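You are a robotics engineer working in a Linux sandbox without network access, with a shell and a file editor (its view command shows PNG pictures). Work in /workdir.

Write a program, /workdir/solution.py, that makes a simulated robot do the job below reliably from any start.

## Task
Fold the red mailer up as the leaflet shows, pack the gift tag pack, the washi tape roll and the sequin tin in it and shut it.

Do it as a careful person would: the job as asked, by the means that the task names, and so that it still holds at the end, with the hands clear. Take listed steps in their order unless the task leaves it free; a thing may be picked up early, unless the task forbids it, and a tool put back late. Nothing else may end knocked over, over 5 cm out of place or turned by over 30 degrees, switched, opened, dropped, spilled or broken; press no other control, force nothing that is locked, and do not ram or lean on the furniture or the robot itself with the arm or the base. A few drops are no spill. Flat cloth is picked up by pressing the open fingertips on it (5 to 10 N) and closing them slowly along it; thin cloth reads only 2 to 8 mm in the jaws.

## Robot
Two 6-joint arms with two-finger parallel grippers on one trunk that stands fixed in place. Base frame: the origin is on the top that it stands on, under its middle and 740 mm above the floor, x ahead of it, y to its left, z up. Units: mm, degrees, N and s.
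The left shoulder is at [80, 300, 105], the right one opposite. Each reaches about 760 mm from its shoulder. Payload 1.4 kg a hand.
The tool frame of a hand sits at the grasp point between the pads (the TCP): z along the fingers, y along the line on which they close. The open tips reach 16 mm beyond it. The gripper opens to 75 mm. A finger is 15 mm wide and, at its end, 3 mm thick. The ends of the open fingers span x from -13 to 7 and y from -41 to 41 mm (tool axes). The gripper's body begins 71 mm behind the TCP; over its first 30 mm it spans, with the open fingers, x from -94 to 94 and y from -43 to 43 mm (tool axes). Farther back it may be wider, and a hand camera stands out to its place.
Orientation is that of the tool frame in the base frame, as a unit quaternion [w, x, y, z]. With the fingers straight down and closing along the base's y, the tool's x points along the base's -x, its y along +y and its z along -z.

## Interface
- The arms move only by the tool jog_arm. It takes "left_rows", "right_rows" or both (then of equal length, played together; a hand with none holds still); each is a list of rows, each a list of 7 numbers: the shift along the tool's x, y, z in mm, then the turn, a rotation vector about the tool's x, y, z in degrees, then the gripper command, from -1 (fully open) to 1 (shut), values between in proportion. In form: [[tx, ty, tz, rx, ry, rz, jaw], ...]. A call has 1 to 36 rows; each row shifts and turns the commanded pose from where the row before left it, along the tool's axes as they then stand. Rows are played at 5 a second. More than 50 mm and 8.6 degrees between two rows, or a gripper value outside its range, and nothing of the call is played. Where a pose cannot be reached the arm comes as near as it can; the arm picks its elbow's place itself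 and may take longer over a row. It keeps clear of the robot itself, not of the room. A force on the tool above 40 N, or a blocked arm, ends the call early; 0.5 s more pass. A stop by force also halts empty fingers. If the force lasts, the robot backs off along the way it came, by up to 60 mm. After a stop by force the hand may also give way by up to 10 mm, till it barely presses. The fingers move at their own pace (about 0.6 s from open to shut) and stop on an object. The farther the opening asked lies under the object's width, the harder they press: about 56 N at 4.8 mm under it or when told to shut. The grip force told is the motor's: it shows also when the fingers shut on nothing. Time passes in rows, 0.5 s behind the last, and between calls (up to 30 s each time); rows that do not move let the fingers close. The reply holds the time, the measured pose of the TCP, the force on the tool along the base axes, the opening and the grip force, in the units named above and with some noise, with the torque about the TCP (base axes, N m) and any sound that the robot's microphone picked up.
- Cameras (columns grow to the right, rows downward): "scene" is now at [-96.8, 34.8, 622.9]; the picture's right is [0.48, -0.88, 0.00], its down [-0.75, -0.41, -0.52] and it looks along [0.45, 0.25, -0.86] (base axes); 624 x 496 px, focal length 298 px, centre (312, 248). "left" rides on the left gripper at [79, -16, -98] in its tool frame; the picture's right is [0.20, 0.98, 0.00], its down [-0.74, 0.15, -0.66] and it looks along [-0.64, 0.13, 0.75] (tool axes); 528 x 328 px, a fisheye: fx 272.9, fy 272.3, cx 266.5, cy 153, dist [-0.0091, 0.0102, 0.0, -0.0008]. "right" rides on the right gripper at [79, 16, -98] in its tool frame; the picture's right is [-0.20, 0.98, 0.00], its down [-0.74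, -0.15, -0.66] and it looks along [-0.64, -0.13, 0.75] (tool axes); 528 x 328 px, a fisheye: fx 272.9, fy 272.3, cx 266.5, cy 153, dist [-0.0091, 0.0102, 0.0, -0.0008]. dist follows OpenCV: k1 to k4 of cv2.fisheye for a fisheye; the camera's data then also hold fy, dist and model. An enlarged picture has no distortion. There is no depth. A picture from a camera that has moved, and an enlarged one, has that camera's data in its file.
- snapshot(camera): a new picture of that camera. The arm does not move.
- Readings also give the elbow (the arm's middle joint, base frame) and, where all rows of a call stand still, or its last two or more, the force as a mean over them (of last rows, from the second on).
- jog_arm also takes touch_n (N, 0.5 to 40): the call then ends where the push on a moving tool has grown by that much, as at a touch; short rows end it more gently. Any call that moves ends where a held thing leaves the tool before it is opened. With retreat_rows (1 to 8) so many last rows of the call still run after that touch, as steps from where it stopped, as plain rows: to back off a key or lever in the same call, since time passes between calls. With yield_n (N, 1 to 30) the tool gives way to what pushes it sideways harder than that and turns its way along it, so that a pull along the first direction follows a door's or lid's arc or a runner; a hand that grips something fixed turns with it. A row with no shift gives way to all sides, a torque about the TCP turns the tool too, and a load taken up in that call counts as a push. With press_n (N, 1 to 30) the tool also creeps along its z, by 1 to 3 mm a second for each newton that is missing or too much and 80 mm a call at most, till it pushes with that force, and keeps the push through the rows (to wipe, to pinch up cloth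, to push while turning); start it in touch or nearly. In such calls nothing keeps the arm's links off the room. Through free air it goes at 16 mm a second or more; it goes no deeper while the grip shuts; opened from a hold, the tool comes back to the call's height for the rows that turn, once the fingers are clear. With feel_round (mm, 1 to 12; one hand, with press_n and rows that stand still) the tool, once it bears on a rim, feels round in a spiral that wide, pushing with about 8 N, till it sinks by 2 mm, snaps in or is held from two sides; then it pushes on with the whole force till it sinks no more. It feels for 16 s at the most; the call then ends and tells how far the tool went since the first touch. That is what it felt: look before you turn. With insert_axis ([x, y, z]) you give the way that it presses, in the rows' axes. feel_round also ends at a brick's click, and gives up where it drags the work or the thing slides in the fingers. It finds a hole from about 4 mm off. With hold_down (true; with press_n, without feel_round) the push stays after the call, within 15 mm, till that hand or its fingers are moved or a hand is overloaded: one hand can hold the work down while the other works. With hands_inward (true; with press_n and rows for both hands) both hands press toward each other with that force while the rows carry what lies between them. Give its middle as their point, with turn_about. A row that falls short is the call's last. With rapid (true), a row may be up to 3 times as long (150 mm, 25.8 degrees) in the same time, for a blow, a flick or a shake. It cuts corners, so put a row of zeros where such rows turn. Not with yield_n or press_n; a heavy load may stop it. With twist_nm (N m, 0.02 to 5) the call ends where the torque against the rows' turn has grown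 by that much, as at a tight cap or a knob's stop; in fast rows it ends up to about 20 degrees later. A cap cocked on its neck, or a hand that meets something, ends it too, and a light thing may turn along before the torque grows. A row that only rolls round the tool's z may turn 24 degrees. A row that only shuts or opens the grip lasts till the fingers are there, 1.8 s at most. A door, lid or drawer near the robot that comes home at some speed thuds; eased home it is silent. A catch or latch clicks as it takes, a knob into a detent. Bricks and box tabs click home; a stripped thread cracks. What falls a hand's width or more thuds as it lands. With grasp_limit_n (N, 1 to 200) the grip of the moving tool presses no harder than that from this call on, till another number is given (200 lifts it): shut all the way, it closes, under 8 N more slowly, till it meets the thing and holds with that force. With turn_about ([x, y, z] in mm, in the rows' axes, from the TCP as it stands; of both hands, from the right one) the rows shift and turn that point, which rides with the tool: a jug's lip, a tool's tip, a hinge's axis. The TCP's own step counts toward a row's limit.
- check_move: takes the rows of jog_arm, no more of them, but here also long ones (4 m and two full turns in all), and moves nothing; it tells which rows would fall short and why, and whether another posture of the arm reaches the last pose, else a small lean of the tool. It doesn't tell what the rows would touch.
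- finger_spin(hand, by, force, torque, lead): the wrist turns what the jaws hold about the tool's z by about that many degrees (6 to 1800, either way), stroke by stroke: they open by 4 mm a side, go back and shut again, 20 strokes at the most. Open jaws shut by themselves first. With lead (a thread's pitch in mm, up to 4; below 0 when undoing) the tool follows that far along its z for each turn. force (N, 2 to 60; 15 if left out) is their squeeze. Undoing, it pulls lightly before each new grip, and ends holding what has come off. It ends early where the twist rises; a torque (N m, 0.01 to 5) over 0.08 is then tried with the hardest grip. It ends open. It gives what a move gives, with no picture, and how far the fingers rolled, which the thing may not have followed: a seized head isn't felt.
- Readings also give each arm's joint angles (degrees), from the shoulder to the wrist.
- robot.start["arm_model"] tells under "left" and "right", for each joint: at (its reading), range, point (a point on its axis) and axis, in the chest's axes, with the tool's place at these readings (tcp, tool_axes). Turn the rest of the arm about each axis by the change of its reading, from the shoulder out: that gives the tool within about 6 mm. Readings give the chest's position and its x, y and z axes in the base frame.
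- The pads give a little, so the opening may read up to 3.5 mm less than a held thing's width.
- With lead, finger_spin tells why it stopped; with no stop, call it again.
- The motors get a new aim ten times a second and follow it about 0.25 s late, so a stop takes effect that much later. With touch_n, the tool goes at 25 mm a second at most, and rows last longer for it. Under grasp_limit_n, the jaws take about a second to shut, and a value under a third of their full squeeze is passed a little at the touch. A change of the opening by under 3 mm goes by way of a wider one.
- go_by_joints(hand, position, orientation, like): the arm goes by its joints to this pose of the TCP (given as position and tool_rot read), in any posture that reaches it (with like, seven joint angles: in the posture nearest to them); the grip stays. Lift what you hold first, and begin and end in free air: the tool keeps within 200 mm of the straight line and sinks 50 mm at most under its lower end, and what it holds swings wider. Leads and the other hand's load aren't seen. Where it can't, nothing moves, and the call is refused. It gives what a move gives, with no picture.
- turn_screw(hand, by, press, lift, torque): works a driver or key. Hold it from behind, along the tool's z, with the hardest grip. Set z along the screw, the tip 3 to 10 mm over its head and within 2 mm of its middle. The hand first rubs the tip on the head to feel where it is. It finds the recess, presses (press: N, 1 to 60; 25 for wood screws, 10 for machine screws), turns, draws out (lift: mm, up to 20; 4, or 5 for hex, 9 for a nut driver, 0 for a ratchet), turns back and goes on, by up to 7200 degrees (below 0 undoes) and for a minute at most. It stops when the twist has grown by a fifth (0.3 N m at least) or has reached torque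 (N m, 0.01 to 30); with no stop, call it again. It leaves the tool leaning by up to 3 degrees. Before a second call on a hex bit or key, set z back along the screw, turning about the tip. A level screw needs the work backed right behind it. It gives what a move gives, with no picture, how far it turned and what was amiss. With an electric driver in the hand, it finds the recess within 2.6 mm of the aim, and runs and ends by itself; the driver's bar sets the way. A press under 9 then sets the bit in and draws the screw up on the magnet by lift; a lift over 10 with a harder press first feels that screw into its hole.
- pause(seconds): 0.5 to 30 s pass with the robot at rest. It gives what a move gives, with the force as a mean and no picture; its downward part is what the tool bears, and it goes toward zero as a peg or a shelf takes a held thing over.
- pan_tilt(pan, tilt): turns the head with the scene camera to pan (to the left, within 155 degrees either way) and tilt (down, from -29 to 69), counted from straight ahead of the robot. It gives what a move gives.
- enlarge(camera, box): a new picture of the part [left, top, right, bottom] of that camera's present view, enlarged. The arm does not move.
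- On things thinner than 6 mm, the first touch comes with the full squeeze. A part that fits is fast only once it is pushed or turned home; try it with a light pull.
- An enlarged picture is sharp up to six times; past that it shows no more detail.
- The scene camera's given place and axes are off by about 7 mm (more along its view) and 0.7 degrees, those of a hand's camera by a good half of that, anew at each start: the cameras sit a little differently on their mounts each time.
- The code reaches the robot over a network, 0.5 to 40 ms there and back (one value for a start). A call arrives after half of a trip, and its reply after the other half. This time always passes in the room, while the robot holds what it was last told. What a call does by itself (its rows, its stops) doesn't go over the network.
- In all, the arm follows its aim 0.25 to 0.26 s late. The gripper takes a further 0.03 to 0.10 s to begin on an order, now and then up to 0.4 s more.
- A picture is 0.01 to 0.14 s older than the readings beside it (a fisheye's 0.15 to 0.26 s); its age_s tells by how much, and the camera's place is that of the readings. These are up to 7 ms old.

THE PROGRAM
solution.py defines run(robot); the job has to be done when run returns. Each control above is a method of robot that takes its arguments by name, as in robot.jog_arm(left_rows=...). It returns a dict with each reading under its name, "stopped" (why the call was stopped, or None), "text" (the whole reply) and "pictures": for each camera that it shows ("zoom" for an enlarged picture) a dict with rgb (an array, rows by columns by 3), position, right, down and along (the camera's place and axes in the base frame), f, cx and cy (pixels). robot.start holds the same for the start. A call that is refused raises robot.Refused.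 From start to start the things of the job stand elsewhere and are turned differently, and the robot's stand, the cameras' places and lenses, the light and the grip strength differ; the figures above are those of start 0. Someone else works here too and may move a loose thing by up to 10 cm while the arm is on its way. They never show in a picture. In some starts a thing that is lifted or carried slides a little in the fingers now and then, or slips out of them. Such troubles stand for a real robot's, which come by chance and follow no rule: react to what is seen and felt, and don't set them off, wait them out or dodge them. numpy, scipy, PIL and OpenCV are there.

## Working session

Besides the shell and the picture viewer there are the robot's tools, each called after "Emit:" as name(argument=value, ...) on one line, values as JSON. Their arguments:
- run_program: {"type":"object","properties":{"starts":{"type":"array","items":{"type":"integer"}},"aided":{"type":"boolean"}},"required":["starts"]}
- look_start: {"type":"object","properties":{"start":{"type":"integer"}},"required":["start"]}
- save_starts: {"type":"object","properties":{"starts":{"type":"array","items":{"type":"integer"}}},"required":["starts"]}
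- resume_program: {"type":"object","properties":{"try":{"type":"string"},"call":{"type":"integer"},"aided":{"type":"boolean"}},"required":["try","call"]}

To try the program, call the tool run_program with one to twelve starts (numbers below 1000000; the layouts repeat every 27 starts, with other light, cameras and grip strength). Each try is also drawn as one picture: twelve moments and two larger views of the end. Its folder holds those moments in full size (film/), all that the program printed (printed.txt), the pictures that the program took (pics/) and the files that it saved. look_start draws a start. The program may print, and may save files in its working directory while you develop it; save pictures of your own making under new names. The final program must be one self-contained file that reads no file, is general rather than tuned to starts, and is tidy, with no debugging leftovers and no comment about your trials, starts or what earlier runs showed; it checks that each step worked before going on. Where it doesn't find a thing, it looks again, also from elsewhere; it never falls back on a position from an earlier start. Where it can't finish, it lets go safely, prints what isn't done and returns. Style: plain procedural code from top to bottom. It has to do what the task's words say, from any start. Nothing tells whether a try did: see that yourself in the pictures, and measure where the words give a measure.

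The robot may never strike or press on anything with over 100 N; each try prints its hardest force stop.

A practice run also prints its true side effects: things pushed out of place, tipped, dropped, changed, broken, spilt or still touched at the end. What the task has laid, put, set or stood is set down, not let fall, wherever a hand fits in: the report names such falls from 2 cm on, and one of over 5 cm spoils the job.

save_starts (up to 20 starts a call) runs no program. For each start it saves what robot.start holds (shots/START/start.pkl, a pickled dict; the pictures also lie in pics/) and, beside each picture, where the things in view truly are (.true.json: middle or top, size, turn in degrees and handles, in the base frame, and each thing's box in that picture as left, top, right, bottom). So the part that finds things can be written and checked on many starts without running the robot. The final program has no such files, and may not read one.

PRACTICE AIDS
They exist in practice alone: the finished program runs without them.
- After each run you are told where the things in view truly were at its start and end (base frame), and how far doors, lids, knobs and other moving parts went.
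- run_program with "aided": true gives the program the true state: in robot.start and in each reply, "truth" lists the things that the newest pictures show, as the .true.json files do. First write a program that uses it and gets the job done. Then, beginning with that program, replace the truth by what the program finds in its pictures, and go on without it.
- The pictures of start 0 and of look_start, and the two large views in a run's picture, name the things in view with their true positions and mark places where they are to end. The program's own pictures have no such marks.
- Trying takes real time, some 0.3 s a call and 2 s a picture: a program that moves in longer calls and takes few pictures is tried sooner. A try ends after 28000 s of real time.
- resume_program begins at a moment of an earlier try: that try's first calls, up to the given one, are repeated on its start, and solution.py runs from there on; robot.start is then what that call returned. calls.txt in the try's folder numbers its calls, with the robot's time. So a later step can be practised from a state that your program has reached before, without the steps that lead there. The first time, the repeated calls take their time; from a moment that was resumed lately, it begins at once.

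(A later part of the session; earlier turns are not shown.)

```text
truly, parts that move: red mailer right wall top turns from 90 (shut) to 0 (open) degrees: 0 at the start, -0.1 to 99 on the way, 82.2 at the end; red mailer right inner wall turns from 90 (shut) to 0 (open) degrees: 0 at the start, 0 to 111.8 on the way, 97.1 at the end; red mailer right outer wall turns from 90 (shut) to 0 (open) degrees: 0 at the start, 0 to 90.5 on the way, 89.6 at the end; red mailer right front ear turns from 90 (shut) to 0 (open) degrees: -0 at the start, -0 to 162.2 on the way, 89.5 at the end; red mailer right back ear turns from 90 (shut) to 0 (open) degrees: 0 at the start, -28.2 to 151.1 on the way, 89.6 at the end; red mailer front wall turns from 90 (shut) to 0 (open) degrees: 0 at the start, 0 to 90.4 on the way, 89.3 at the end; red mailer back wall turns from 90 (shut) to 0 (open) degrees: -0 at the start, -0.1 to 147.2 on the way, 90.9 at the end; red mailer right lid wing turns from 90 (shut) to 0 (open) degrees: 0 at the start, -0.9 to 160.9 on the way, 91.4 at the end
setback: the lid sprang open
done

start 50: the program ran to its end; ended at 833 s after 473 calls; force stops 0; side effects: none; picture: runs/079_start50/film.png
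truly, at the start (base frame, mm): red mailer middle [293.0, 93.0, 2.0], turned 53.0 degrees; gift tag pack middle [212.0, 393.0, 14.0], turned 168.0 degrees; red mailer inside top [290.0, 96.0, 3.0], turned 53.0 degrees; washi tape roll middle [235.0, 480.0, 14.0], turned 165.0 degrees; sequin tin middle [258.0, 567.0, 14.0], turned 165.0 degrees; small kit board middle [235.0, 480.0, 3.0], turned 165.0 degrees; red mailer right lid wing middle [212.0, 295.0, 2.0], turned to 0.0 degrees (shut 90.0, open 0.0); red mailer left front ear middle [293.0, -60.0, 2.0], turned to -0.0 degrees (shut 90.0, open 0.0); red mailer tuck flap middle [74.0, 260.0, 2.0], turned to -0.0 degrees (shut 90.0, open 0.0); red mailer left inner wall middle [170.0, -68.0, 2.0], turned to 0.0 degrees (shut 90.0, open 0.0); red mailer right back ear middle [294.0, 247.0, 2.0], turned to 0.0 degrees (shut 90.0, open 0.0); red mailer left wall top middle [192.0, -39.0, 2.0], turned to 0.0 degrees (shut 90.0, open 0.0); red mailer front wall middle [368.0, 36.0, 2.0], turned to 0.0 degrees (shut 90.0, open 0.0); red mailer lid middle [145.0, 206.0, 2.0], turned to -0.0 degrees (shut 90.0, open 0.0); red mailer left outer wall middle [214.0, -11.0, 2.0], turned to 0.0 degrees (shut 90.0, open 0.0); red mailer right inner wall middle [416.0, 254.0, 2.0], turned to 0.0 degrees (shut 90.0, open 0.0)
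truly, at the end (base frame, mm): red mailer middle [330.0, -129.0, 2.0], turned -78.0 degrees; gift tag pack middle [298.0, 16.0, 8.0], turned 172.0 degrees; red mailer inside top [334.0, -128.0, 3.0], turned -78.0 degrees; washi tape roll middle [281.0, 24.0, 24.0], turned 149.0 degrees; sequin tin middle [260.0, 570.0, 14.0], turned 165.0 degrees; red mailer right wall top middle [350.0, -222.0, 67.0], turned to 80.8 degrees (shut 90.0, open 0.0); red mailer right front ear middle [316.0, -229.0, 33.0], turned to 89.6 degrees (shut 90.0, open 0.0); red mailer right outer wall middle [350.0, -225.0, 34.0], turned to 89.6 degrees (shut 90.0, open 0.0); red mailer right inner wall middle [349.0, -218.0, 36.0], turned to 98.5 degrees (shut 90.0, open 0.0); red mailer right lid wing middle [419.0, -224.0, 127.0], turned to 1.1 degrees (shut 90.0, open 0.0); red mailer right back ear middle [384.0, -215.0, 34.0], turned to 89.5 degrees (shut 90.0, open 0.0); red mailer front wall middle [270.0, -141.0, 34.0], turned to 89.6 degrees (shut 90.0, open 0.0); red mailer lid middle [397.0, -115.0, 126.0], turned to 0.2 degrees (shut 90.0, open 0.0); small kit board middle [238.0, 483.0, 3.0], turned 165.0 degrees; red mailer tuck flap middle [401.0, -114.0, 215.0], turned to -0.9 degrees (shut 90.0, open 0.0); red mailer back wall middle [392.0, -116.0, 34.0], turned to 87.2 degrees (shut 90.0, open 0.0)
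truly, parts that move: red mailer right lid wing turns from 90 (shut) to 0 (open) degrees: 0 at the start, 0 to 1.5 on the way, 1.1 at the end; red mailer left front ear turns from 90 (shut) to 0 (open) degrees: -0 at the start, -0 to 163.1 on the way, 89.5 at the end; red mailer tuck flap turns from 90 (shut) to 0 (open) degrees: -0 at the start, -17.5 to 42.3 on the way, -0.9 at the end; red mailer left inner wall turns from 90 (shut) to 0 (open) degrees: 0 at the start, 0 to 108 on the way, 96.3 at the end; red mailer right back ear turns from 90 (shut) to 0 (open) degrees: 0 at the start, -28.6 to 135.8 on the way, 89.5 at the end; red mailer left wall top turns from 90 (shut) to 0 (open) degrees: 0 at the start, 0 to 99.2 on the way, 83 at the end; red mailer front wall turns from 90 (shut) to 0 (open) degrees: 0 at the start, 0 to 90.9 on the way, 89.6 at the end; red mailer lid turns from 90 (shut) to 0 (open) degrees: -0 at the start, -14.6 to 11.4 on the way, 0.2 at the end
setback: row 9 steps farther than a row can; nothing moved
setback: a finger came down on something
setback: a finger came down on something
setback: a finger came down on something
setback: a finger came down on something
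NOT DONE pack the washi tape roll

start 51: the program ran to its end; ended at 906 s after 509 calls; force stops 0; side effects: none; picture: runs/079_start51/film.png
truly, at the start (base frame, mm): red mailer middle [267.0, 164.0, 2.0], turned 66.0 degrees; gift tag pack middle [141.0, 684.0, 14.0], turned -7.0 degrees; red mailer inside top [263.0, 166.0, 3.0], turned 66.0 degrees; washi tape roll middle [125.0, 596.0, 14.0], turned -10.0 degrees; sequin tin middle [109.0, 507.0, 14.0], turned -10.0 degrees; red mailer right front ear middle [402.0, 237.0, 2.0], turned to -0.0 degrees (shut 90.0, open 0.0); red mailer right wall top middle [336.0, 316.0, 2.0], turned to 0.0 degrees (shut 90.0, open 0.0); red mailer right inner wall middle [350.0, 348.0, 2.0], turned to 0.0 degrees (shut 90.0, open 0.0); red mailer right outer wall middle [321.0, 283.0, 2.0], turned to 0.0 degrees (shut 90.0, open 0.0); red mailer right back ear middle [233.0, 314.0, 2.0], turned to 0.0 degrees (shut 90.0, open 0.0); red mailer front wall middle [352.0, 125.0, 2.0], turned to 0.0 degrees (shut 90.0, open 0.0); red mailer back wall middle [181.0, 203.0, 2.0], turned to -0.0 degrees (shut 90.0, open 0.0); red mailer right lid wing middle [142.0, 343.0, 2.0], turned to 0.0 degrees (shut 90.0, open 0.0); red mailer left front ear middle [300.0, 14.0, 2.0], turned to -0.0 degrees (shut 90.0, open 0.0); red mailer lid middle [97.0, 241.0, 2.0], turned to -0.0 degrees (shut 90.0, open 0.0); red mailer left outer wall middle [212.0, 45.0, 2.0], turned to 0.0 degrees (shut 90.0, open 0.0)
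truly, at the end (base frame, mm): red mailer middle [273.0, -11.0, 2.0], turned -111.0 degrees; red mailer inside top [276.0, -12.0, 3.0], turned -111.0 degrees; sequin tin middle [237.0, -38.0, 11.0], turned -64.0 degrees; red mailer right wall top middle [239.0, -100.0, 67.0], turned to 83.5 degrees (shut 90.0, open 0.0); red mailer right outer wall middle [238.0, -103.0, 34.0], turned to 89.6 degrees (shut 90.0, open 0.0); red mailer left wall top middle [306.0, 78.0, 67.0], turned to 81.4 degrees (shut 90.0, open 0.0); red mailer right inner wall middle [240.0, -96.0, 35.0], turned to 95.9 degrees (shut 90.0, open 0.0); red mailer left front ear middle [273.0, 90.0, 34.0], turned to 89.5 degrees (shut 90.0, open 0.0); red mailer right lid wing middle [242.0, -92.0, 40.0], turned to 92.2 degrees (shut 90.0, open 0.0); red mailer left outer wall middle [307.0, 81.0, 34.0], turned to 89.6 degrees (shut 90.0, open 0.0); red mailer left inner wall middle [305.0, 75.0, 36.0], turned to 97.9 degrees (shut 90.0, open 0.0); red mailer left lid wing middle [303.0, 69.0, 40.0], turned to 93.4 degrees (shut 90.0, open 0.0); red mailer right front ear middle [206.0, -87.0, 34.0], turned to 89.5 degrees (shut 90.0, open 0.0); red mailer back wall middle [329.0, -32.0, 34.0], turned to 91.2 degrees (shut 90.0, open 0.0); red mailer lid middle [273.0, -11.0, 64.0], turned to 90.9 degrees (shut 90.0, open 0.0); red mailer front wall middle [214.0, 11.0, 34.0], turned to 87.9 degrees (shut 90.0, open 0.0)
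truly, parts that move: red mailer right front ear turns from 90 (shut) to 0 (open) degrees: -0 at the start, -0 to 167.4 on the way, 89.5 at the end; red mailer right wall top turns from 90 (shut) to 0 (open) degrees: 0 at the start, -0.1 to 98.4 on the way, 83.5 at the end; red mailer right inner wall turns from 90 (shut) to 0 (open) degrees: 0 at the start, 0 to 111.2 on the way, 95.9 at the end; red mailer right outer wall turns from 90 (shut) to 0 (open) degrees: 0 at the start, -0.1 to 90.6 on the way, 89.6 at the end; red mailer right back ear turns from 90 (shut) to 0 (open) degrees: 0 at the start, -29.2 to 149.3 on the way, 89.6 at the end; red mailer front wall turns from 90 (shut) to 0 (open) degrees: 0 at the start, 0 to 91.2 on the way, 87.9 at the end; red mailer back wall turns from 90 (shut) to 0 (open) degrees: -0 at the start, -0.2 to 147.4 on the way, 91.2 at the end; red mailer right lid wing turns from 90 (shut) to 0 (open) degrees: 0 at the start, -0.6 to 159.4 on the way, 92.2 at the end
done

start 52: the program ran to its end; ended at 424 s after 275 calls; force stops 8, the hardest at 70 N; side effects: none; picture: runs/079_start52/film.png
truly, at the start (base frame, mm): red mailer middle [260.0, 184.0, 2.0], turned 114.0 degrees; gift tag pack middle [113.0, 477.0, 14.0], turned 167.0 degrees; red mailer inside top [257.0, 182.0, 3.0], turned 114.0 degrees; washi tape roll middle [137.0, 564.0, 14.0], turned 164.0 degrees; sequin tin middle [162.0, 651.0, 14.0], turned 164.0 degrees; red mailer front wall middle [346.0, 222.0, 2.0], turned to 0.0 degrees (shut 90.0, open 0.0); red mailer right front ear middle [295.0, 334.0, 2.0], turned to -0.0 degrees (shut 90.0, open 0.0); red mailer left front ear middle [395.0, 110.0, 2.0],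 turned to -0.0 degrees (shut 90.0, open 0.0); red mailer right outer wall middle [207.0, 304.0, 2.0], turned to 0.0 degrees (shut 90.0, open 0.0); red mailer right wall top middle [192.0, 336.0, 2.0], turned to 0.0 degrees (shut 90.0, open 0.0); red mailer right inner wall middle [178.0, 369.0, 2.0], turned to 0.0 degrees (shut 90.0, open 0.0); red mailer left outer wall middle [314.0, 64.0, 2.0], turned to 0.0 degrees (shut 90.0, open 0.0); red mailer back wall middle [174.0, 146.0, 2.0], turned to -0.0 degrees (shut 90.0, open 0.0); red mailer left wall top middle [328.0, 32.0, 2.0], turned to 0.0 degrees (shut 90.0, open 0.0); red mailer right back ear middle [126.0, 258.0, 2.0], turned to 0.0 degrees (shut 90.0, open 0.0); red mailer left inner wall middle [343.0, -1.0, 2.0], turned to 0.0 degrees (shut 90.0, open 0.0)
truly, at the end (base frame, mm): red mailer middle [242.0, 58.0, 2.0], turned 173.0 degrees; gift tag pack middle [113.0, 477.0, 14.0], turned 167.0 degrees; red mailer inside top [242.0, 54.0, 3.0], turned 173.0 degrees; washi tape roll middle [137.0, 564.0, 14.0], turned 164.0 degrees; red mailer tuck flap middle [211.0, -212.0, 16.0], turned to 29.1 degrees (shut 90.0, open 0.0); red mailer lid middle [221.0, -128.0, 2.0], turned to -0.0 degrees (shut 90.0, open 0.0); red mailer front wall middle [252.0, 145.0, 20.0], turned to 35.2 degrees (shut 90.0, open 0.0); red mailer left lid wing middle [331.0, -141.0, 2.0], turned to 0.2 degrees (shut 90.0, open 0.0); red mailer right lid wing middle [110.0, -116.0, 2.0], turned to 0.2 degrees (shut 90.0, open 0.0); red mailer left front ear middle [374.0, 130.0, 20.0], turned to -0.0 degrees (shut 90.0, open 0.0); red mailer right front ear middle [131.0, 158.0, 20.0], turned to 0.0 degrees (shut 90.0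, open 0.0); red mailer back wall middle [231.0, -36.0, 2.0], turned to -0.0 degrees (shut 90.0, open 0.0); red mailer left back ear middle [353.0, -49.0, 2.0], turned to 0.2 degrees (shut 90.0, open 0.0); red mailer left outer wall middle [372.0, 42.0, 2.0], turned to 0.1 degrees (shut 90.0, open 0.0); red mailer right back ear middle [110.0, -20.0, 2.0], turned to 0.1 degrees (shut 90.0, open 0.0); red mailer right outer wall middle [112.0, 73.0, 2.0], turned to 0.0 degrees (shut 90.0, open 0.0)
truly, parts that move: red mailer front wall turns from 90 (shut) to 0 (open) degrees: 0 at the start, 0 to 80.7 on the way, 35.2 at the end; red mailer right front ear turns from 90 (shut) to 0 (open) degrees: -0 at the start, -0 to -0 on the way, 0 at the end; red mailer left front ear turns from 90 (shut) to 0 (open) degrees: -0 at the start, -0 to -0 on the way, -0 at the end; red mailer right outer wall turns from 90 (shut) to 0 (open) degrees: 0 at the start, 0 to 0.2 on the way, 0 at the end; red mailer right wall top turns from 90 (shut) to 0 (open) degrees: 0 at the start, -0.1 to 0 on the way, -0.1 at the end; red mailer right inner wall turns from 90 (shut) to 0 (open) degrees: 0 at the start, 0 to 0 on the way, 0 at the end; red mailer left outer wall turns from 90 (shut) to 0 (open) degrees: 0 at the start, 0 to 0.2 on the way, 0.1 at the end; red mailer back wall turns from 90 (shut) to 0 (open) degrees: -0 at the start, -0.1 to 1.2 on the way, -0 at the end
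setback: stopped in row 9 (right hand): the force on the tool passed its limit at 61 N (the readings are from after the stop); the commanded pose is now the measured one
setback: stopped in row 3 (right hand): the force on the tool passed its limit at 40 N (the readings are from after the stop); the commanded pose is now the measured one
setback: stopped in row 9 (right hand): the force on the tool passed its limit at 63 N (the readings are from after the stop); the commanded pose is now the measured one
setback: stopped in row 2 (right hand): the force on the tool passed its limit at 70 N (the readings are from after the stop); the commanded pose is now the measured one
setback: stopped in row 9 (right hand): the force on the tool passed its limit at 62 N (the readings are from after the stop); the commanded pose is now the measured one
NOT DONE raise the back wall

start 27: the program ran to its end; ended at 916 s after 508 calls; force stops 0; side effects: none; picture: runs/079_start27/film.png
truly, at the start (base frame, mm): red mailer middle [210.0, 154.0, 2.0], turned 111.0 degrees; gift tag pack middle [198.0, 640.0, 14.0], turned 37.0 degrees; red mailer inside top [206.0, 153.0, 3.0], turned 111.0 degrees; washi tape roll middle [248.0, 565.0, 14.0], turned 34.0 degrees; sequin tin middle [299.0, 491.0, 14.0], turned 34.0 degrees; red mailer right front ear middle [252.0, 302.0, 2.0], turned to -0.0 degrees (shut 90.0, open 0.0); red mailer front wall middle [297.0, 188.0, 2.0], turned to 0.0 degrees (shut 90.0, open 0.0); red mailer left front ear middle [340.0, 73.0, 2.0], turned to -0.0 degrees (shut 90.0, open 0.0); red mailer right outer wall middle [163.0, 276.0, 2.0], turned to 0.0 degrees (shut 90.0, open 0.0); red mailer right wall top middle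 [150.0, 310.0, 2.0], turned to 0.0 degrees (shut 90.0, open 0.0); red mailer right inner wall middle [137.0, 343.0, 2.0], turned to 0.0 degrees (shut 90.0, open 0.0); red mailer left inner wall middle [282.0, -35.0, 2.0], turned to 0.0 degrees (shut 90.0, open 0.0); red mailer left outer wall middle [257.0, 32.0, 2.0], turned to 0.0 degrees (shut 90.0, open 0.0); small kit board middle [248.0, 565.0, 3.0], turned 34.0 degrees; red mailer left wall top middle [269.0, -2.0, 2.0], turned to 0.0 degrees (shut 90.0, open 0.0); red mailer right back ear middle [79.0, 235.0, 2.0], turned to 0.0 degrees (shut 90.0, open 0.0)
truly, at the end (base frame, mm): red mailer middle [272.0, -8.0, 2.0], turned -113.0 degrees; sequin tin middle [229.0, -32.0, 11.0], turned -27.0 degrees; red mailer right wall top middle [236.0, -96.0, 67.0], turned to 82.2 degrees (shut 90.0, open 0.0); red mailer right outer wall middle [234.0, -99.0, 34.0], turned to 89.6 degrees (shut 90.0, open 0.0); red mailer left front ear middle [274.0, 94.0, 36.0], turned to 89.8 degrees (shut 90.0, open 0.0); red mailer right inner wall middle [237.0, -93.0, 35.0], turned to 97.1 degrees (shut 90.0, open 0.0); red mailer left wall top middle [309.0, 79.0, 67.0], turned to 81.4 degrees (shut 90.0, open 0.0); red mailer right lid wing middle [240.0, -87.0, 40.0], turned to 94.2 degrees (shut 90.0, open 0.0); red mailer left outer wall middle [310.0, 83.0, 34.0], turned to 89.6 degrees (shut 90.0, open 0.0); red mailer left inner wall middle [307.0, 76.0, 36.0], turned to 97.9 degrees (shut 90.0, open 0.0); red mailer left lid wing middle [306.0, 71.0, 40.0], turned to 92.5 degrees (shut 90.0, open 0.0); red mailer right front ear middle [201.0, -82.0, 36.0], turned to 89.9 degrees (shut 90.0, open 0.0); red mailer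 back wall middle [328.0, -32.0, 34.0], turned to 91.2 degrees (shut 90.0, open 0.0); red mailer lid middle [272.0, -9.0, 64.0], turned to 91.0 degrees (shut 90.0, open 0.0); small kit board middle [249.0, 566.0, 3.0], turned 34.0 degrees; red mailer front wall middle [212.0, 17.0, 34.0], turned to 83.8 degrees (shut 90.0, open 0.0)
truly, parts that move: red mailer right front ear turns from 90 (shut) to 0 (open) degrees: -0 at the start, -0 to 165.9 on the way, 89.9 at the end; red mailer front wall turns from 90 (shut) to 0 (open) degrees: 0 at the start, 0 to 90.5 on the way, 83.8 at the end; red mailer left front ear turns from 90 (shut) to 0 (open) degrees: -0 at the start, -0 to 166.2 on the way, 89.8 at the end; red mailer right outer wall turns from 90 (shut) to 0 (open) degrees: 0 at the start, 0 to 90.4 on the way, 89.6 at the end; red mailer right wall top turns from 90 (shut) to 0 (open) degrees: 0 at the start, -0.1 to 98.9 on the way, 82.2 at the end; red mailer right inner wall turns from 90 (shut) to 0 (open) degrees: 0 at the start, -0.1 to 110.8 on the way, 97.1 at the end; red mailer left inner wall turns from 90 (shut) to 0 (open) degrees: 0 at the start, 0 to 111 on the way, 97.9 at the end; red mailer left outer wall turns from 90 (shut) to 0 (open) degrees: 0 at the start, -0.1 to 90.5 on the way, 89.6 at the end
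done

start 37: the program ran to its end; ended at 534 s after 287 calls; force stops 0; side effects: none; picture: runs/079_start37/film.png
truly, at the start (base frame, mm): red mailer middle [248.0, 168.0, 2.0], turned 57.0 degrees; gift tag pack middle [176.0, 598.0, 14.0], turned 60.0 degrees; red mailer inside top [245.0, 170.0, 3.0], turned 57.0 degrees; washi tape roll middle [252.0, 550.0, 14.0], turned 57.0 degrees; sequin tin middle [328.0, 501.0, 14.0], turned 57.0 degrees; red mailer right inner wall middle [358.0, 338.0, 2.0], turned to 0.0 degrees (shut 90.0, open 0.0); red mailer right wall top middle [338.0, 309.0, 2.0], turned to 0.0 degrees (shut 90.0, open 0.0); red mailer right front ear middle [393.0, 221.0, 2.0], turned to -0.0 degrees (shut 90.0, open 0.0); red mailer right outer wall middle [319.0, 278.0, 2.0], turned to 0.0 degrees (shut 90.0, open 0.0); red mailer right back ear middle [236.0, 321.0, 2.0], turned to 0.0 degrees (shut 90.0, open 0.0); red mailer front wall middle [327.0, 118.0, 2.0], turned to 0.0 degrees (shut 90.0, open 0.0); red mailer back wall middle [169.0, 219.0, 2.0], turned to -0.0 degrees (shut 90.0, open 0.0); small kit board middle [252.0, 550.0, 3.0], turned 57.0 degrees; red mailer lid middle [91.0, 269.0, 2.0], turned to -0.0 degrees (shut 90.0, open 0.0); red mailer left front ear middle [260.0, 15.0, 2.0], turned to -0.0 degrees (shut 90.0, open 0.0); red mailer left outer wall middle [178.0, 58.0, 2.0], turned to 0.0 degrees (shut 90.0, open 0.0)
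truly, at the end (base frame, mm): red mailer middle [287.0, -6.0, 2.0], turned -89.0 degrees; red mailer inside top [291.0, -6.0, 3.0], turned -89.0 degrees; washi tape roll middle [252.0, 550.0, 14.0], turned 57.0 degrees; sequin tin middle [328.0, 501.0, 14.0], turned 57.0 degrees; red mailer right inner wall middle [290.0, -208.0, 2.0], turned to -0.0 degrees (shut 90.0, open 0.0); red mailer left inner wall middle [284.0, 196.0, 2.0], turned to -0.0 degrees (shut 90.0, open 0.0); red mailer right wall top middle [290.0, -173.0, 2.0], turned to -0.0 degrees (shut 90.0, open 0.0); red mailer left wall top middle [284.0, 161.0, 2.0], turned to -0.0 degrees (shut 90.0, open 0.0); red mailer right outer wall middle [289.0, -137.0, 2.0], turned to 0.0 degrees (shut 90.0, open 0.0); red mailer left lid wing middle [379.0, 107.0, 122.0], turned to 0.6 degrees (shut 90.0, open 0.0); red mailer right lid wing middle [383.0, -116.0, 122.0], turned to 0.1 degrees (shut 90.0, open 0.0); red mailer left outer wall middle [285.0, 125.0, 2.0], turned to 0.4 degrees (shut 90.0, open 0.0); red mailer right front ear middle [206.0, -130.0, 25.0], turned to -0.0 degrees (shut 90.0, open 0.0); red mailer right back ear middle [369.0, -123.0, 30.0], turned to -29.7 degrees (shut 90.0, open 0.0); red mailer left back ear middle [325.0, 87.0, 36.0], turned to 95.3 degrees (shut 90.0, open 0.0); red mailer left front ear middle [223.0, 85.0, 43.0], turned to 96.0 degrees (shut 90.0, open 0.0)
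truly, parts that move: red mailer right inner wall turns from 90 (shut) to 0 (open) degrees: 0 at the start, 0 to 0 on the way, -0 at the end; red mailer right wall top turns from 90 (shut) to 0 (open) degrees: 0 at the start, 0 to 0 on the way, -0 at the end; red mailer right front ear turns from 90 (shut) to 0 (open) degrees: -0 at the start, -0 to -0 on the way, -0 at the end; red mailer right outer wall turns from 90 (shut) to 0 (open) degrees: 0 at the start, -0.3 to 0.5 on the way, 0 at the end; red mailer right back ear turns from 90 (shut) to 0 (open) degrees: 0 at the start, -60.5 to 0 on the way, -29.7 at the end; red mailer front wall turns from 90 (shut) to 0 (open) degrees: 0 at the start, 0 to 84.4 on the way, 47.7 at the end; red mailer back wall turns from 90 (shut) to 0 (open) degrees: -0 at the start, -0.2 to 155.6 on the way, 81.4 at the end; red mailer lid turns from 90 (shut) to 0 (open) degrees: -0 at the start, -31.7 to 12.2 on the way, -13.8 at the end
NOT DONE fold a back ear in

start 38: the program ran to its end; ended at 905 s after 498 calls; force stops 0; side effects: none; picture: runs/079_start38/film.png
truly, at the start (base frame, mm): red mailer middle [241.0, 203.0, 2.0], turned 123.0 degrees; gift tag pack middle [106.0, 645.0, 14.0], turned -24.0 degrees; red mailer inside top [238.0, 201.0, 3.0], turned 123.0 degrees; washi tape roll middle [65.0, 565.0, 14.0], turned -27.0 degrees; sequin tin middle [24.0, 485.0, 14.0], turned -27.0 degrees; red mailer front wall middle [320.0, 254.0, 2.0], turned to 0.0 degrees (shut 90.0, open 0.0); red mailer left front ear middle [386.0, 150.0, 2.0], turned to -0.0 degrees (shut 90.0, open 0.0); red mailer right front ear middle [253.0, 356.0, 2.0], turned to -0.0 degrees (shut 90.0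, open 0.0); red mailer left outer wall middle [312.0, 93.0, 2.0], turned to 0.0 degrees (shut 90.0, open 0.0); red mailer right outer wall middle [171.0, 313.0, 2.0], turned to 0.0 degrees (shut 90.0, open 0.0); red mailer left wall top middle [332.0, 63.0, 2.0], turned to 0.0 degrees (shut 90.0, open 0.0); red mailer right wall top middle [151.0, 343.0, 2.0], turned to 0.0 degrees (shut 90.0, open 0.0); red mailer left inner wall middle [351.0, 33.0, 2.0], turned to 0.0 degrees (shut 90.0, open 0.0); red mailer back wall middle [162.0, 152.0, 2.0], turned to -0.0 degrees (shut 90.0, open 0.0); red mailer right inner wall middle [132.0, 373.0, 2.0], turned to 0.0 degrees (shut 90.0, open 0.0); red mailer left back ear middle [230.0, 50.0, 2.0], turned to 0.0 degrees (shut 90.0, open 0.0)
truly, at the end (base frame, mm): red mailer middle [295.0, -8.0, 2.0], turned -113.0 degrees; red mailer inside top [298.0, -10.0, 3.0], turned -113.0 degrees; sequin tin middle [252.0, -26.0, 11.0], turned -111.0 degrees; red mailer right wall top middle [257.0, -96.0, 67.0], turned to 83.1 degrees (shut 90.0, open 0.0); red mailer right outer wall middle [256.0, -99.0, 34.0], turned to 89.6 degrees (shut 90.0, open 0.0); red mailer left front ear middle [297.0, 94.0, 35.0], turned to 89.8 degrees (shut 90.0, open 0.0); red mailer right inner wall middle [259.0, -92.0, 35.0], turned to 96.2 degrees (shut 90.0, open 0.0); red mailer right lid wing middle [261.0, -87.0, 40.0], turned to 93.3 degrees (shut 90.0, open 0.0); red mailer left wall top middle [332.0, 79.0, 67.0], turned to 83.0 degrees (shut 90.0, open 0.0); red mailer left outer wall middle [333.0, 82.0, 34.0], turned to 89.6 degrees (shut 90.0, open 0.0); red mailer left inner wall middle [330.0, 76.0, 35.0], turned to 96.3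 degrees (shut 90.0, open 0.0); red mailer left lid wing middle [329.0, 70.0, 40.0], turned to 92.5 degrees (shut 90.0, open 0.0); red mailer right front ear middle [223.0, -81.0, 35.0], turned to 89.8 degrees (shut 90.0, open 0.0); red mailer back wall middle [351.0, -32.0, 34.0], turned to 91.2 degrees (shut 90.0, open 0.0); red mailer lid middle [295.0, -9.0, 64.0], turned to 91.0 degrees (shut 90.0, open 0.0); red mailer front wall middle [235.0, 17.0, 34.0], turned to 83.9 degrees (shut 90.0, open 0.0)
truly, parts that move: red mailer front wall turns from 90 (shut) to 0 (open) degrees: 0 at the start, 0 to 90.6 on the way, 83.9 at the end; red mailer left front ear turns from 90 (shut) to 0 (open) degrees: -0 at the start, -0 to 165.5 on the way, 89.8 at the end; red mailer right front ear turns from 90 (shut) to 0 (open) degrees: -0 at the start, -0 to 164.5 on the way, 89.8 at the end; red mailer left outer wall turns from 90 (shut) to 0 (open) degrees: 0 at the start, -0.2 to 90.5 on the way, 89.6 at the end; red mailer right outer wall turns from 90 (shut) to 0 (open) degrees: 0 at the start, 0 to 90.5 on the way, 89.6 at the end; red mailer left wall top turns from 90 (shut) to 0 (open) degrees: 0 at the start, 0 to 98.8 on the way, 83 at the end; red mailer right wall top turns from 90 (shut) to 0 (open) degrees: 0 at the start, 0 to 98.7 on the way, 83.1 at the end; red mailer left inner wall turns from 90 (shut) to 0 (open) degrees: 0 at the start, 0 to 110.5 on the way, 96.3 at the end
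done

start 40: the program ran to its end; ended at 732 s after 416 calls; force stops 1, the hardest at 40 N; side effects: parcel board was pushed out of place; picture: runs/079_start40/film.png
truly, at the start (base frame, mm): red mailer middle [238.0, 126.0, 2.0], turned 123.0 degrees; gift tag pack middle [3.0, 486.0, 14.0], turned 107.0 degrees; red mailer inside top [235.0, 124.0, 3.0], turned 123.0 degrees; washi tape roll middle [91.0, 508.0, 14.0], turned 104.0 degrees; sequin tin middle [178.0, 530.0, 14.0], turned 104.0 degrees; red mailer front wall middle [317.0, 177.0, 2.0], turned to 0.0 degrees (shut 90.0, open 0.0); red mailer right front ear middle [250.0, 279.0, 2.0], turned to -0.0 degrees (shut 90.0, open 0.0); red mailer left front ear middle [383.0, 74.0, 2.0], turned to -0.0 degrees (shut 90.0, open 0.0); red mailer right outer wall middle [167.0, 236.0, 2.0], turned to 0.0 degrees (shut 90.0, open 0.0); red mailer right wall top middle [148.0, 266.0, 2.0], turned to 0.0 degrees (shut 90.0, open 0.0); red mailer left inner wall middle [349.0, -44.0, 2.0], turned to 0.0 degrees (shut 90.0, open 0.0); red mailer right inner wall middle [128.0, 296.0, 2.0], turned to 0.0 degrees (shut 90.0, open 0.0); red mailer left wall top middle [329.0, -14.0, 2.0], turned to 0.0 degrees (shut 90.0, open 0.0); red mailer left outer wall middle [310.0, 16.0, 2.0], turned to 0.0 degrees (shut 90.0, open 0.0); red mailer left back ear middle [227.0, -27.0, 2.0], turned to 0.0 degrees (shut 90.0, open 0.0); red mailer back wall middle [159.0, 75.0, 2.0], turned to -0.0 degrees (shut 90.0, open 0.0)
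truly, at the end (base frame, mm): red mailer middle [290.0, -12.0, 2.0], turned -93.0 degrees; gift tag pack middle [43.0, 550.0, 14.0], turned 104.0 degrees; red mailer inside top [294.0, -12.0, 3.0], turned -93.0 degrees; washi tape roll middle [103.0, 582.0, 14.0], turned 101.0 degrees; sequin tin middle [190.0, 579.0, 14.0], turned 101.0 degrees; red mailer right lid wing middle [353.0, -127.0, 127.0], turned to 1.2 degrees (shut 90.0, open 0.0); red mailer right wall top middle [284.0, -107.0, 67.0], turned to 82.7 degrees (shut 90.0, open 0.0); red mailer left lid wing middle [359.0, 94.0, 127.0], turned to 17.3 degrees (shut 90.0, open 0.0); red mailer right outer wall middle [284.0, -110.0, 34.0], turned to 89.6 degrees (shut 90.0, open 0.0); red mailer right inner wall middle [284.0, -103.0, 35.0], turned to 96.6 degrees (shut 90.0, open 0.0); red mailer left wall top middle [295.0, 83.0, 67.0], turned to 81.0 degrees (shut 90.0, open 0.0); red mailer right front ear middle [248.0, -105.0, 34.0], turned to 89.5 degrees (shut 90.0, open 0.0); red mailer left outer wall middle [295.0, 86.0, 34.0], turned to 89.6 degrees (shut 90.0, open 0.0); red mailer left inner wall middle [295.0, 79.0, 36.0], turned to 98.2 degrees (shut 90.0, open 0.0); red mailer left back ear middle [331.0, 81.0, 35.0], turned to 89.5 degrees (shut 90.0, open 0.0); red mailer lid middle [360.0, -16.0, 126.0], turned to 0.2 degrees (shut 90.0, open 0.0)
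truly, parts that move: red mailer front wall turns from 90 (shut) to 0 (open) degrees: 0 at the start, 0 to 91 on the way, 86.6 at the end; red mailer right front ear turns from 90 (shut) to 0 (open) degrees: -0 at the start, -0 to 163.2 on the way, 89.5 at the end; red mailer left front ear turns from 90 (shut) to 0 (open) degrees: -0 at the start, -0 to 165 on the way, 89.5 at the end; red mailer right outer wall turns from 90 (shut) to 0 (open) degrees: 0 at the start, 0 to 90.4 on the way, 89.6 at the end; red mailer right wall top turns from 90 (shut) to 0 (open) degrees: 0 at the start, 0 to 99 on the way, 82.7 at the end; red mailer left inner wall turns from 90 (shut) to 0 (open) degrees: 0 at the start, -2.9 to 111.6 on the way, 98.2 at the end; red mailer right inner wall turns from 90 (shut) to 0 (open) degrees: 0 at the start, 0 to 111.5 on the way, 96.6 at the end; red mailer left wall top turns from 90 (shut) to 0 (open) degrees: 0 at the start, 0 to 98 on the way, 81 at the end
setback: stopped in row 1 (left hand): the force on the tool passed its limit at 40 N (the readings are from after the stop); the commanded pose is now the measured one
setback: a finger came down on something
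setback: a finger came down on something
setback: a finger came down on something
setback: a finger came down on something
setback: a finger came down on something
NOT DONE pack the gift tag pack

start 41: the program ran to its end; ended at 873 s after 487 calls; force stops 1, the hardest at 40 N; side effects: parcel lid is still touched; parcel flap is still touched; picture: runs/079_start41/film.png
truly, at the start (base frame, mm): red mailer middle [245.0, 110.0, 2.0], turned 120.0 degrees; gift tag pack middle [182.0, 619.0, 14.0], turned 5.0 degrees; red mailer inside top [242.0, 108.0, 3.0], turned 120.0 degrees; washi tape roll middle [186.0, 529.0, 14.0], turned 2.0 degrees; sequin tin middle [189.0, 439.0, 14.0], turned 2.0 degrees; red mailer right front ear middle [265.0, 262.0, 2.0], turned to -0.0 degrees (shut 90.0, open 0.0); red mailer front wall middle [327.0, 156.0, 2.0], turned to 0.0 degrees (shut 90.0, open 0.0); red mailer right outer wall middle [180.0, 223.0, 2.0], turned to 0.0 degrees (shut 90.0, open 0.0); red mailer right wall top middle [162.0, 254.0, 2.0], turned to 0.0 degrees (shut 90.0, open 0.0); red mailer left inner wall middle [346.0, -66.0, 2.0], turned to 0.0 degrees (shut 90.0, open 0.0); red mailer left front ear middle [387.0, 50.0, 2.0], turned to -0.0 degrees (shut 90.0, open 0.0); red mailer right inner wall middle [144.0, 285.0, 2.0], turned to 0.0 degrees (shut 90.0, open 0.0); red mailer left wall top middle [329.0, -35.0, 2.0], turned to 0.0 degrees (shut 90.0, open 0.0); red mailer left outer wall middle [311.0, -4.0, 2.0], turned to 0.0 degrees (shut 90.0, open 0.0); red mailer left back ear middle [226.0, -43.0, 2.0], turned to 0.0 degrees (shut 90.0, open 0.0); small kit board middle [186.0, 529.0, 3.0], turned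 2.0 degrees
truly, at the end (base frame, mm): red mailer middle [362.0, 357.0, 2.0], turned -24.0 degrees; gift tag pack middle [307.0, 363.0, 11.0], turned 64.0 degrees; red mailer inside top [364.0, 361.0, 3.0], turned -24.0 degrees; washi tape roll middle [394.0, 373.0, 11.0], turned 1.0 degrees; sequin tin middle [391.0, 305.0, 11.0], turned 62.0 degrees; red mailer tuck flap middle [334.0, 295.0, 137.0], turned to -23.0 degrees (shut 90.0, open 0.0); red mailer lid middle [365.0, 362.0, 91.0], turned to 64.4 degrees (shut 90.0, open 0.0); red mailer left lid wing middle [282.0, 388.0, 70.0], turned to 92.4 degrees (shut 90.0, open 0.0); red mailer front wall middle [337.0, 299.0, 34.0], turned to 86.6 degrees (shut 90.0, open 0.0); red mailer left wall top middle [276.0, 396.0, 67.0], turned to 82.4 degrees (shut 90.0, open 0.0); red mailer left outer wall middle [273.0, 397.0, 34.0], turned to 89.6 degrees (shut 90.0, open 0.0); red mailer right lid wing middle [439.0, 317.0, 70.0], turned to 92.1 degrees (shut 90.0, open 0.0); red mailer back wall middle [387.0, 413.0, 34.0], turned to 91.2 degrees (shut 90.0, open 0.0); red mailer right inner wall middle [446.0, 320.0, 35.0], turned to 96.6 degrees (shut 90.0, open 0.0); small kit board middle [189.0, 535.0, 3.0], turned 2.0 degrees
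truly, parts that move: red mailer right front ear turns from 90 (shut) to 0 (open) degrees: -0 at the start, -0 to 165 on the way, 89.6 at the end; red mailer front wall turns from 90 (shut) to 0 (open) degrees: 0 at the start, 0 to 90.4 on the way, 86.6 at the end; red mailer right outer wall turns from 90 (shut) to 0 (open) degrees: 0 at the start, 0 to 90.6 on the way, 89.6 at the end; red mailer right wall top turns from 90 (shut) to 0 (open) degrees: 0 at the start, 0 to 99.1 on the way, 82.7 at the end; red mailer left inner wall turns from 90 (shut) to 0 (open) degrees: 0 at the start, 0 to 111.9 on the way, 97 at the end; red mailer left front ear turns from 90 (shut) to 0 (open) degrees: -0 at the start, -0 to 169.6 on the way, 89.6 at the end; red mailer right inner wall turns from 90 (shut) to 0 (open) degrees: 0 at the start, 0 to 111 on the way, 96.6 at the end; red mailer left wall top turns from 90 (shut) to 0 (open) degrees: 0 at the start, 0 to 97.8 on the way, 82.4 at the end
setback: stopped in row 4 (left hand): the force on the tool passed its limit at 40 N (the readings are from after the stop); the commanded pose is now the measured one
setback: row 13 steps farther than a row can; nothing moved
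setback: row 15 steps farther than a row can; nothing moved
NOT DONE shut the lid

start 28: the program ran to its end; ended at 888 s after 490 calls; force stops 0; side effects: none; picture: runs/079_start28/film.png
truly, at the start (base frame, mm): red mailer middle [278.0, 143.0, 2.0], turned 99.0 degrees; gift tag pack middle [236.0, 537.0, 14.0], turned -76.0 degrees; red mailer inside top [274.0, 142.0, 3.0], turned 99.0 degrees; washi tape roll middle [147.0, 520.0, 14.0], turned -79.0 degrees; sequin tin middle [59.0, 502.0, 14.0], turned -79.0 degrees; red mailer right front ear middle [350.0, 279.0, 2.0], turned to -0.0 degrees (shut 90.0, open 0.0); red mailer front wall middle [371.0, 158.0, 2.0], turned to 0.0 degrees (shut 90.0, open 0.0); red mailer right outer wall middle [257.0, 272.0, 2.0], turned to 0.0 degrees (shut 90.0, open 0.0); red mailer right wall top middle [251.0, 308.0, 2.0], turned to 0.0 degrees (shut 90.0, open 0.0); red mailer right inner wall middle [246.0, 343.0, 2.0], turned to 0.0 degrees (shut 90.0, open 0.0); red mailer right back ear middle [167.0, 249.0, 2.0], turned to 0.0 degrees (shut 90.0, open 0.0); red mailer left inner wall middle [311.0, -56.0, 2.0], turned to 0.0 degrees (shut 90.0, open 0.0); red mailer left front ear middle [389.0, 37.0, 2.0], turned to -0.0 degrees (shut 90.0, open 0.0); red mailer back wall middle [185.0, 128.0, 2.0], turned to -0.0 degrees (shut 90.0, open 0.0); red mailer left wall top middle [305.0, -22.0, 2.0], turned to 0.0 degrees (shut 90.0, open 0.0); red mailer left outer wall middle [299.0, 14.0, 2.0], turned to 0.0 degrees (shut 90.0, open 0.0)
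truly, at the end (base frame, mm): red mailer middle [268.0, -12.0, 2.0], turned -112.0 degrees; sequin tin middle [225.0, -37.0, 11.0], turned -143.0 degrees; red mailer right wall top middle [232.0, -101.0, 67.0], turned to 82.3 degrees (shut 90.0, open 0.0); red mailer right outer wall middle [231.0, -104.0, 34.0], turned to 89.6 degrees (shut 90.0, open 0.0); red mailer right inner wall middle [234.0, -97.0, 35.0], turned to 97.1 degrees (shut 90.0, open 0.0); red mailer left front ear middle [268.0, 90.0, 35.0], turned to 89.5 degrees (shut 90.0, open 0.0); red mailer left wall top middle [303.0, 76.0, 67.0], turned to 82.4 degrees (shut 90.0, open 0.0); red mailer right lid wing middle [236.0, -92.0, 40.0], turned to 93.2 degrees (shut 90.0, open 0.0); red mailer left outer wall middle [304.0, 79.0, 34.0], turned to 89.6 degrees (shut 90.0, open 0.0); red mailer left inner wall middle [301.0, 73.0, 35.0], turned to 97.0 degrees (shut 90.0, open 0.0); red mailer right front ear middle [198.0, -87.0, 35.0], turned to 89.5 degrees (shut 90.0, open 0.0); red mailer left lid wing middle [300.0, 67.0, 40.0], turned to 93.1 degrees (shut 90.0, open 0.0); red mailer back wall middle [324.0, -35.0, 34.0], turned to 91.2 degrees (shut 90.0, open 0.0); small kit board middle [149.0, 524.0, 3.0], turned -79.0 degrees; red mailer lid middle [268.0, -12.0, 64.0], turned to 90.9 degrees (shut 90.0, open 0.0); red mailer front wall middle [208.0, 12.0, 34.0], turned to 84.4 degrees (shut 90.0, open 0.0)
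truly, parts that move: red mailer right front ear turns from 90 (shut) to 0 (open) degrees: -0 at the start, -0 to 165.3 on the way, 89.5 at the end; red mailer front wall turns from 90 (shut) to 0 (open) degrees: 0 at the start, 0 to 90.9 on the way, 84.4 at the end; red mailer right outer wall turns from 90 (shut) to 0 (open) degrees: 0 at the start, 0 to 90.5 on the way, 89.6 at the end; red mailer right wall top turns from 90 (shut) to 0 (open) degrees: 0 at the start, 0 to 99 on the way, 82.3 at the end; red mailer right inner wall turns from 90 (shut) to 0 (open) degrees: 0 at the start, 0 to 112 on the way, 97.1 at the end; red mailer right back ear turns from 90 (shut) to 0 (open) degrees: 0 at the start, -31.1 to 155.6 on the way, 89.6 at the end; red mailer left inner wall turns from 90 (shut) to 0 (open) degrees: 0 at the start, 0 to 111.4 on the way, 97 at the end; red mailer left front ear turns from 90 (shut) to 0 (open) degrees: -0 at the start, -0 to 163.7 on the way, 89.5 at the end
done
```

```bash
cd /workdir; for s in 42 50; do echo "=== $s"; grep -n -A32 "^spot gift" runs/079_start$s/lines.txt | tail -42 | cut -c1-190; done
```

```text
=== 42
187-UNREACH left 8 9 (array([-70.4,  64.4,  13.8,  98.9,  41.9, -85.5]), np.float64(-19.458410799781245))
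188-SETBACK fetch row 9 steps farther than a row can; nothing moved
189-STOP stopped in row 9 (left hand): the force on the tool changed by as much as was asked; the commanded pose now lies on the row's line, as far along as the tool got []
190:spot gift tag pack 0.41 [270.  39.   9.] 180 (array([274.8,  39.7,   8. ]), 176.0, 0)
191-spot washi tape roll 0.70 [259.  53.   9.] None (array([252.9,  50.8,  24. ]), 154.0, 0)
192-spot sequin tin 0.19 [  54. -565.    9.] None (array([194.3, 601.2,  14. ]), 169.0, 0)
193:spot gift tag pack 0.42 [269.  38.   9.] 180 (array([274.8,  39.7,   8. ]), 176.0, 0)
194-spot washi tape roll 0.83 [259.  52.   9.] None (array([252.9,  50.8,  24. ]), 154.0, 0)
195-spot sequin tin 0.03 [ 390. -435.    9.] None (array([194.3, 601.2,  14. ]), 169.0, 0)
196-HOVER washi tape roll 0.75 [264.  38.   9.] None (array([252.9,  50.8,  24. ]), 154.0, 0)
197-down [274.3  24.2  21.6] [0.2 1.2 5. ]
198-SETBACK fetch a finger came down on something
199:spot gift tag pack 0.39 [277.  32.   9.] 180 (array([281.8,  33.7,   8. ]), 175.0, 0)
200-spot washi tape roll 0.69 [266.  46.   9.] None (array([259.9,  44.8,  24. ]), 153.0, 0)
201-spot sequin tin 0.19 [ -82. -551.    9.] None (array([194.3, 601.2,  14. ]), 169.0, 0)
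202:spot gift tag pack 0.41 [275.  31.   9.] 180 (array([281.8,  33.7,   8. ]), 175.0, 0)
203-spot washi tape roll 0.84 [265.  45.   9.] None (array([259.9,  44.8,  24. ]), 153.0, 0)
204-spot sequin tin 0.03 [ 390. -435.    9.] None (array([194.3, 601.2,  14. ]), 169.0, 0)
205-HOVER washi tape roll 0.75 [271.  31.   9.] None (array([259.9,  44.8,  24. ]), 153.0, 0)
206-HOVER washi tape roll 0.74 [272.  31.   9.] None (array([259.9,  44.8,  24. ]), 153.0, 0)
207-down [281.9  16.8  21.4] [-1.   0.1  6.2]
208-SETBACK fetch a finger came down on something
209:spot gift tag pack 0.39 [282.  26.   9.] 180 (array([287.7,  27.6,   8. ]), 175.0, 0)
210-spot washi tape roll 0.71 [272.  40.   9.] None (array([265.8,  38.8,  24. ]), 153.0, 0)
211-spot sequin tin 0.20 [ -82. -551.    9.] None (array([194.3, 601.2,  14. ]), 169.0, 0)
212:spot gift tag pack 0.41 [281.  25.   9.] 180 (array([287.7,  27.6,   8. ]), 175.0, 0)
213-spot washi tape roll 0.84 [271.  39.   9.] None (array([265.8,  38.8,  24. ]), 153.0, 0)
214-spot sequin tin 0.04 [ 388. -435.    9.] None (array([194.3, 601.2,  14. ]), 169.0, 0)
215-HOVER washi tape roll 0.76 [277.  25.   9.] None (array([265.8,  38.8,  24. ]), 153.0, 0)
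216-HOVER washi tape roll 0.75 [277.  26.   9.] None (array([265.8,  38.8,  24. ]), 153.0, 0)
217-down [287.2  13.3  21.2] [-0.8  1.7  5. ]
218-SETBACK fetch a finger came down on something
219:spot gift tag pack 0.36 [290.  19.   9.] 180 (array([294.7,  19.6,   8. ]), 174.0, 0)
220-spot washi tape roll 0.67 [279.  32.   9.] None (array([272.8,  30.7,  24. ]), 153.0, 0)
221-spot sequin tin 0.20 [ -82. -551.    9.] None (array([194.3, 601.2,  14. ]), 169.0, 0)
222:spot gift tag pack 0.41 [288.  18.   9.] 178 (array([294.7,  19.6,   8. ]), 174.0, 0)
223-spot washi tape roll 0.85 [279.  31.   9.] None (array([272.8,  30.7,  24. ]), 153.0, 0)
224-spot sequin tin 0.04 [ 388. -435.    9.] None (array([194.3, 601.2,  14. ]), 169.0, 0)
225-HOVER washi tape roll 0.75 [284.  18.   9.] None (array([272.8,  30.7,  24. ]), 153.0, 0)
226-down [292.7   5.8  21.5] [-0.5 -0.4  6.2]
227-SETBACK fetch a finger came down on something
228-NOT DONE pack the washi tape roll
=== 50
32-squeezed l 23,248,4 F 1,-0,23 w56 (265,-85,-1) F47
33-8.9
--
194:spot gift tag pack 0.35 [405.  -4.   9.] -8 (array([282.6,  40. ,   8. ]), 173.0, 0)
195-spot washi tape roll 0.76 [271.  49.   9.] None (array([264.6,  48. ,  24. ]), 150.0, 0)
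196-spot sequin tin 0.67 [264. 566.   9.] None (array([268., 571.,  14.]), 165.0, 0)
197:spot gift tag pack 0.34 [402.  -5.   9.] 278 (array([282.6,  40. ,   8. ]), 173.0, 0)
198-spot washi tape roll 0.87 [270.  48.   9.] None (array([264.6,  48. ,  24. ]), 150.0, 0)
199-spot sequin tin 0.03 [ 397. -442.    9.] None (array([268., 571.,  14.]), 165.0, 0)
200-HOVER washi tape roll 0.77 [275.  33.   9.] None (array([264.6,  48. ,  24. ]), 150.0, 0)
201-HOVER washi tape roll 0.78 [275.  34.   9.] None (array([264.6,  48. ,  24. ]), 150.0, 0)
202-down [283.8  24.5  20.5] [-1.5  1.6  7.3]
203-SETBACK fetch a finger came down on something
204:spot gift tag pack 0.35 [405.  -4.   9.] -8 (array([290.6,  31.9,   8. ]), 173.0, 0)
205-spot washi tape roll 0.73 [279.  42.   9.] None (array([272.6,  40. ,  24. ]), 150.0, 0)
206-spot sequin tin 0.70 [264. 565.   9.] None (array([268., 571.,  14.]), 165.0, 0)
207:spot gift tag pack 0.34 [402.  -5.   9.] 278 (array([290.6,  31.9,   8. ]), 173.0, 0)
208-spot washi tape roll 0.88 [279.  40.   9.] None (array([272.6,  40. ,  24. ]), 150.0, 0)
209-spot sequin tin 0.03 [ 390. -441.    9.] None (array([268., 571.,  14.]), 165.0, 0)
210-HOVER washi tape roll 0.77 [284.  26.   9.] None (array([272.6,  40. ,  24. ]), 150.0, 0)
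211-down [292.4  13.5  20.7] [-0.1  0.5  7.3]
212-SETBACK fetch a finger came down on something
213:spot gift tag pack 0.34 [405.  -4.   9.] -8 (array([296.6,  24.9,   8. ]), 173.0, 0)
214-spot washi tape roll 0.74 [286.  35.   9.] None (array([279.6,  33. ,  24. ]), 149.0, 0)
215-spot sequin tin 0.71 [264. 565.   9.] None (array([268., 571.,  14.]), 165.0, 0)
216:spot gift tag pack 0.34 [402.  -5.   9.] 278 (array([296.6,  24.9,   8. ]), 173.0, 0)
217-spot washi tape roll 0.88 [285.  34.   9.] None (array([279.6,  33. ,  24. ]), 149.0, 0)
218-spot sequin tin 0.03 [ 390. -441.    9.] None (array([268., 571.,  14.]), 165.0, 0)
219-HOVER washi tape roll 0.78 [291.  19.   9.] None (array([279.6,  33. ,  24. ]), 149.0, 0)
220-HOVER washi tape roll 0.77 [291.  19.   9.] None (array([279.6,  33. ,  24. ]), 149.0, 0)
221-down [300.1   7.3  20.8] [0.  0.9 4.7]
222-SETBACK fetch a finger came down on something
223:spot gift tag pack 0.35 [411.  -4.   9.] -8 (array([301.6,  20.9,   8. ]), 173.0, 0)
224-spot washi tape roll 0.76 [291.  31.   9.] None (array([283.6,  29. ,  24. ]), 149.0, 0)
225-spot sequin tin 0.69 [264. 565.   9.] None (array([268., 571.,  14.]), 165.0, 0)
226:spot gift tag pack 0.35 [ 461. -243.    9.] 16 (array([301.6,  20.9,   8. ]), 173.0, 0)
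227-spot washi tape roll 0.87 [290.  29.   9.] None (array([283.6,  29. ,  24. ]), 149.0, 0)
228-spot sequin tin 0.03 [ 390. -441.    9.] None (array([268., 571.,  14.]), 165.0, 0)
229-HOVER washi tape roll 0.78 [295.  15.   9.] None (array([283.6,  29. ,  24. ]), 149.0, 0)
230-down [304.9   4.9  20.9] [ 0.4 -0.2  4.4]
231-SETBACK fetch a finger came down on something
232-NOT DONE pack the washi tape roll
```

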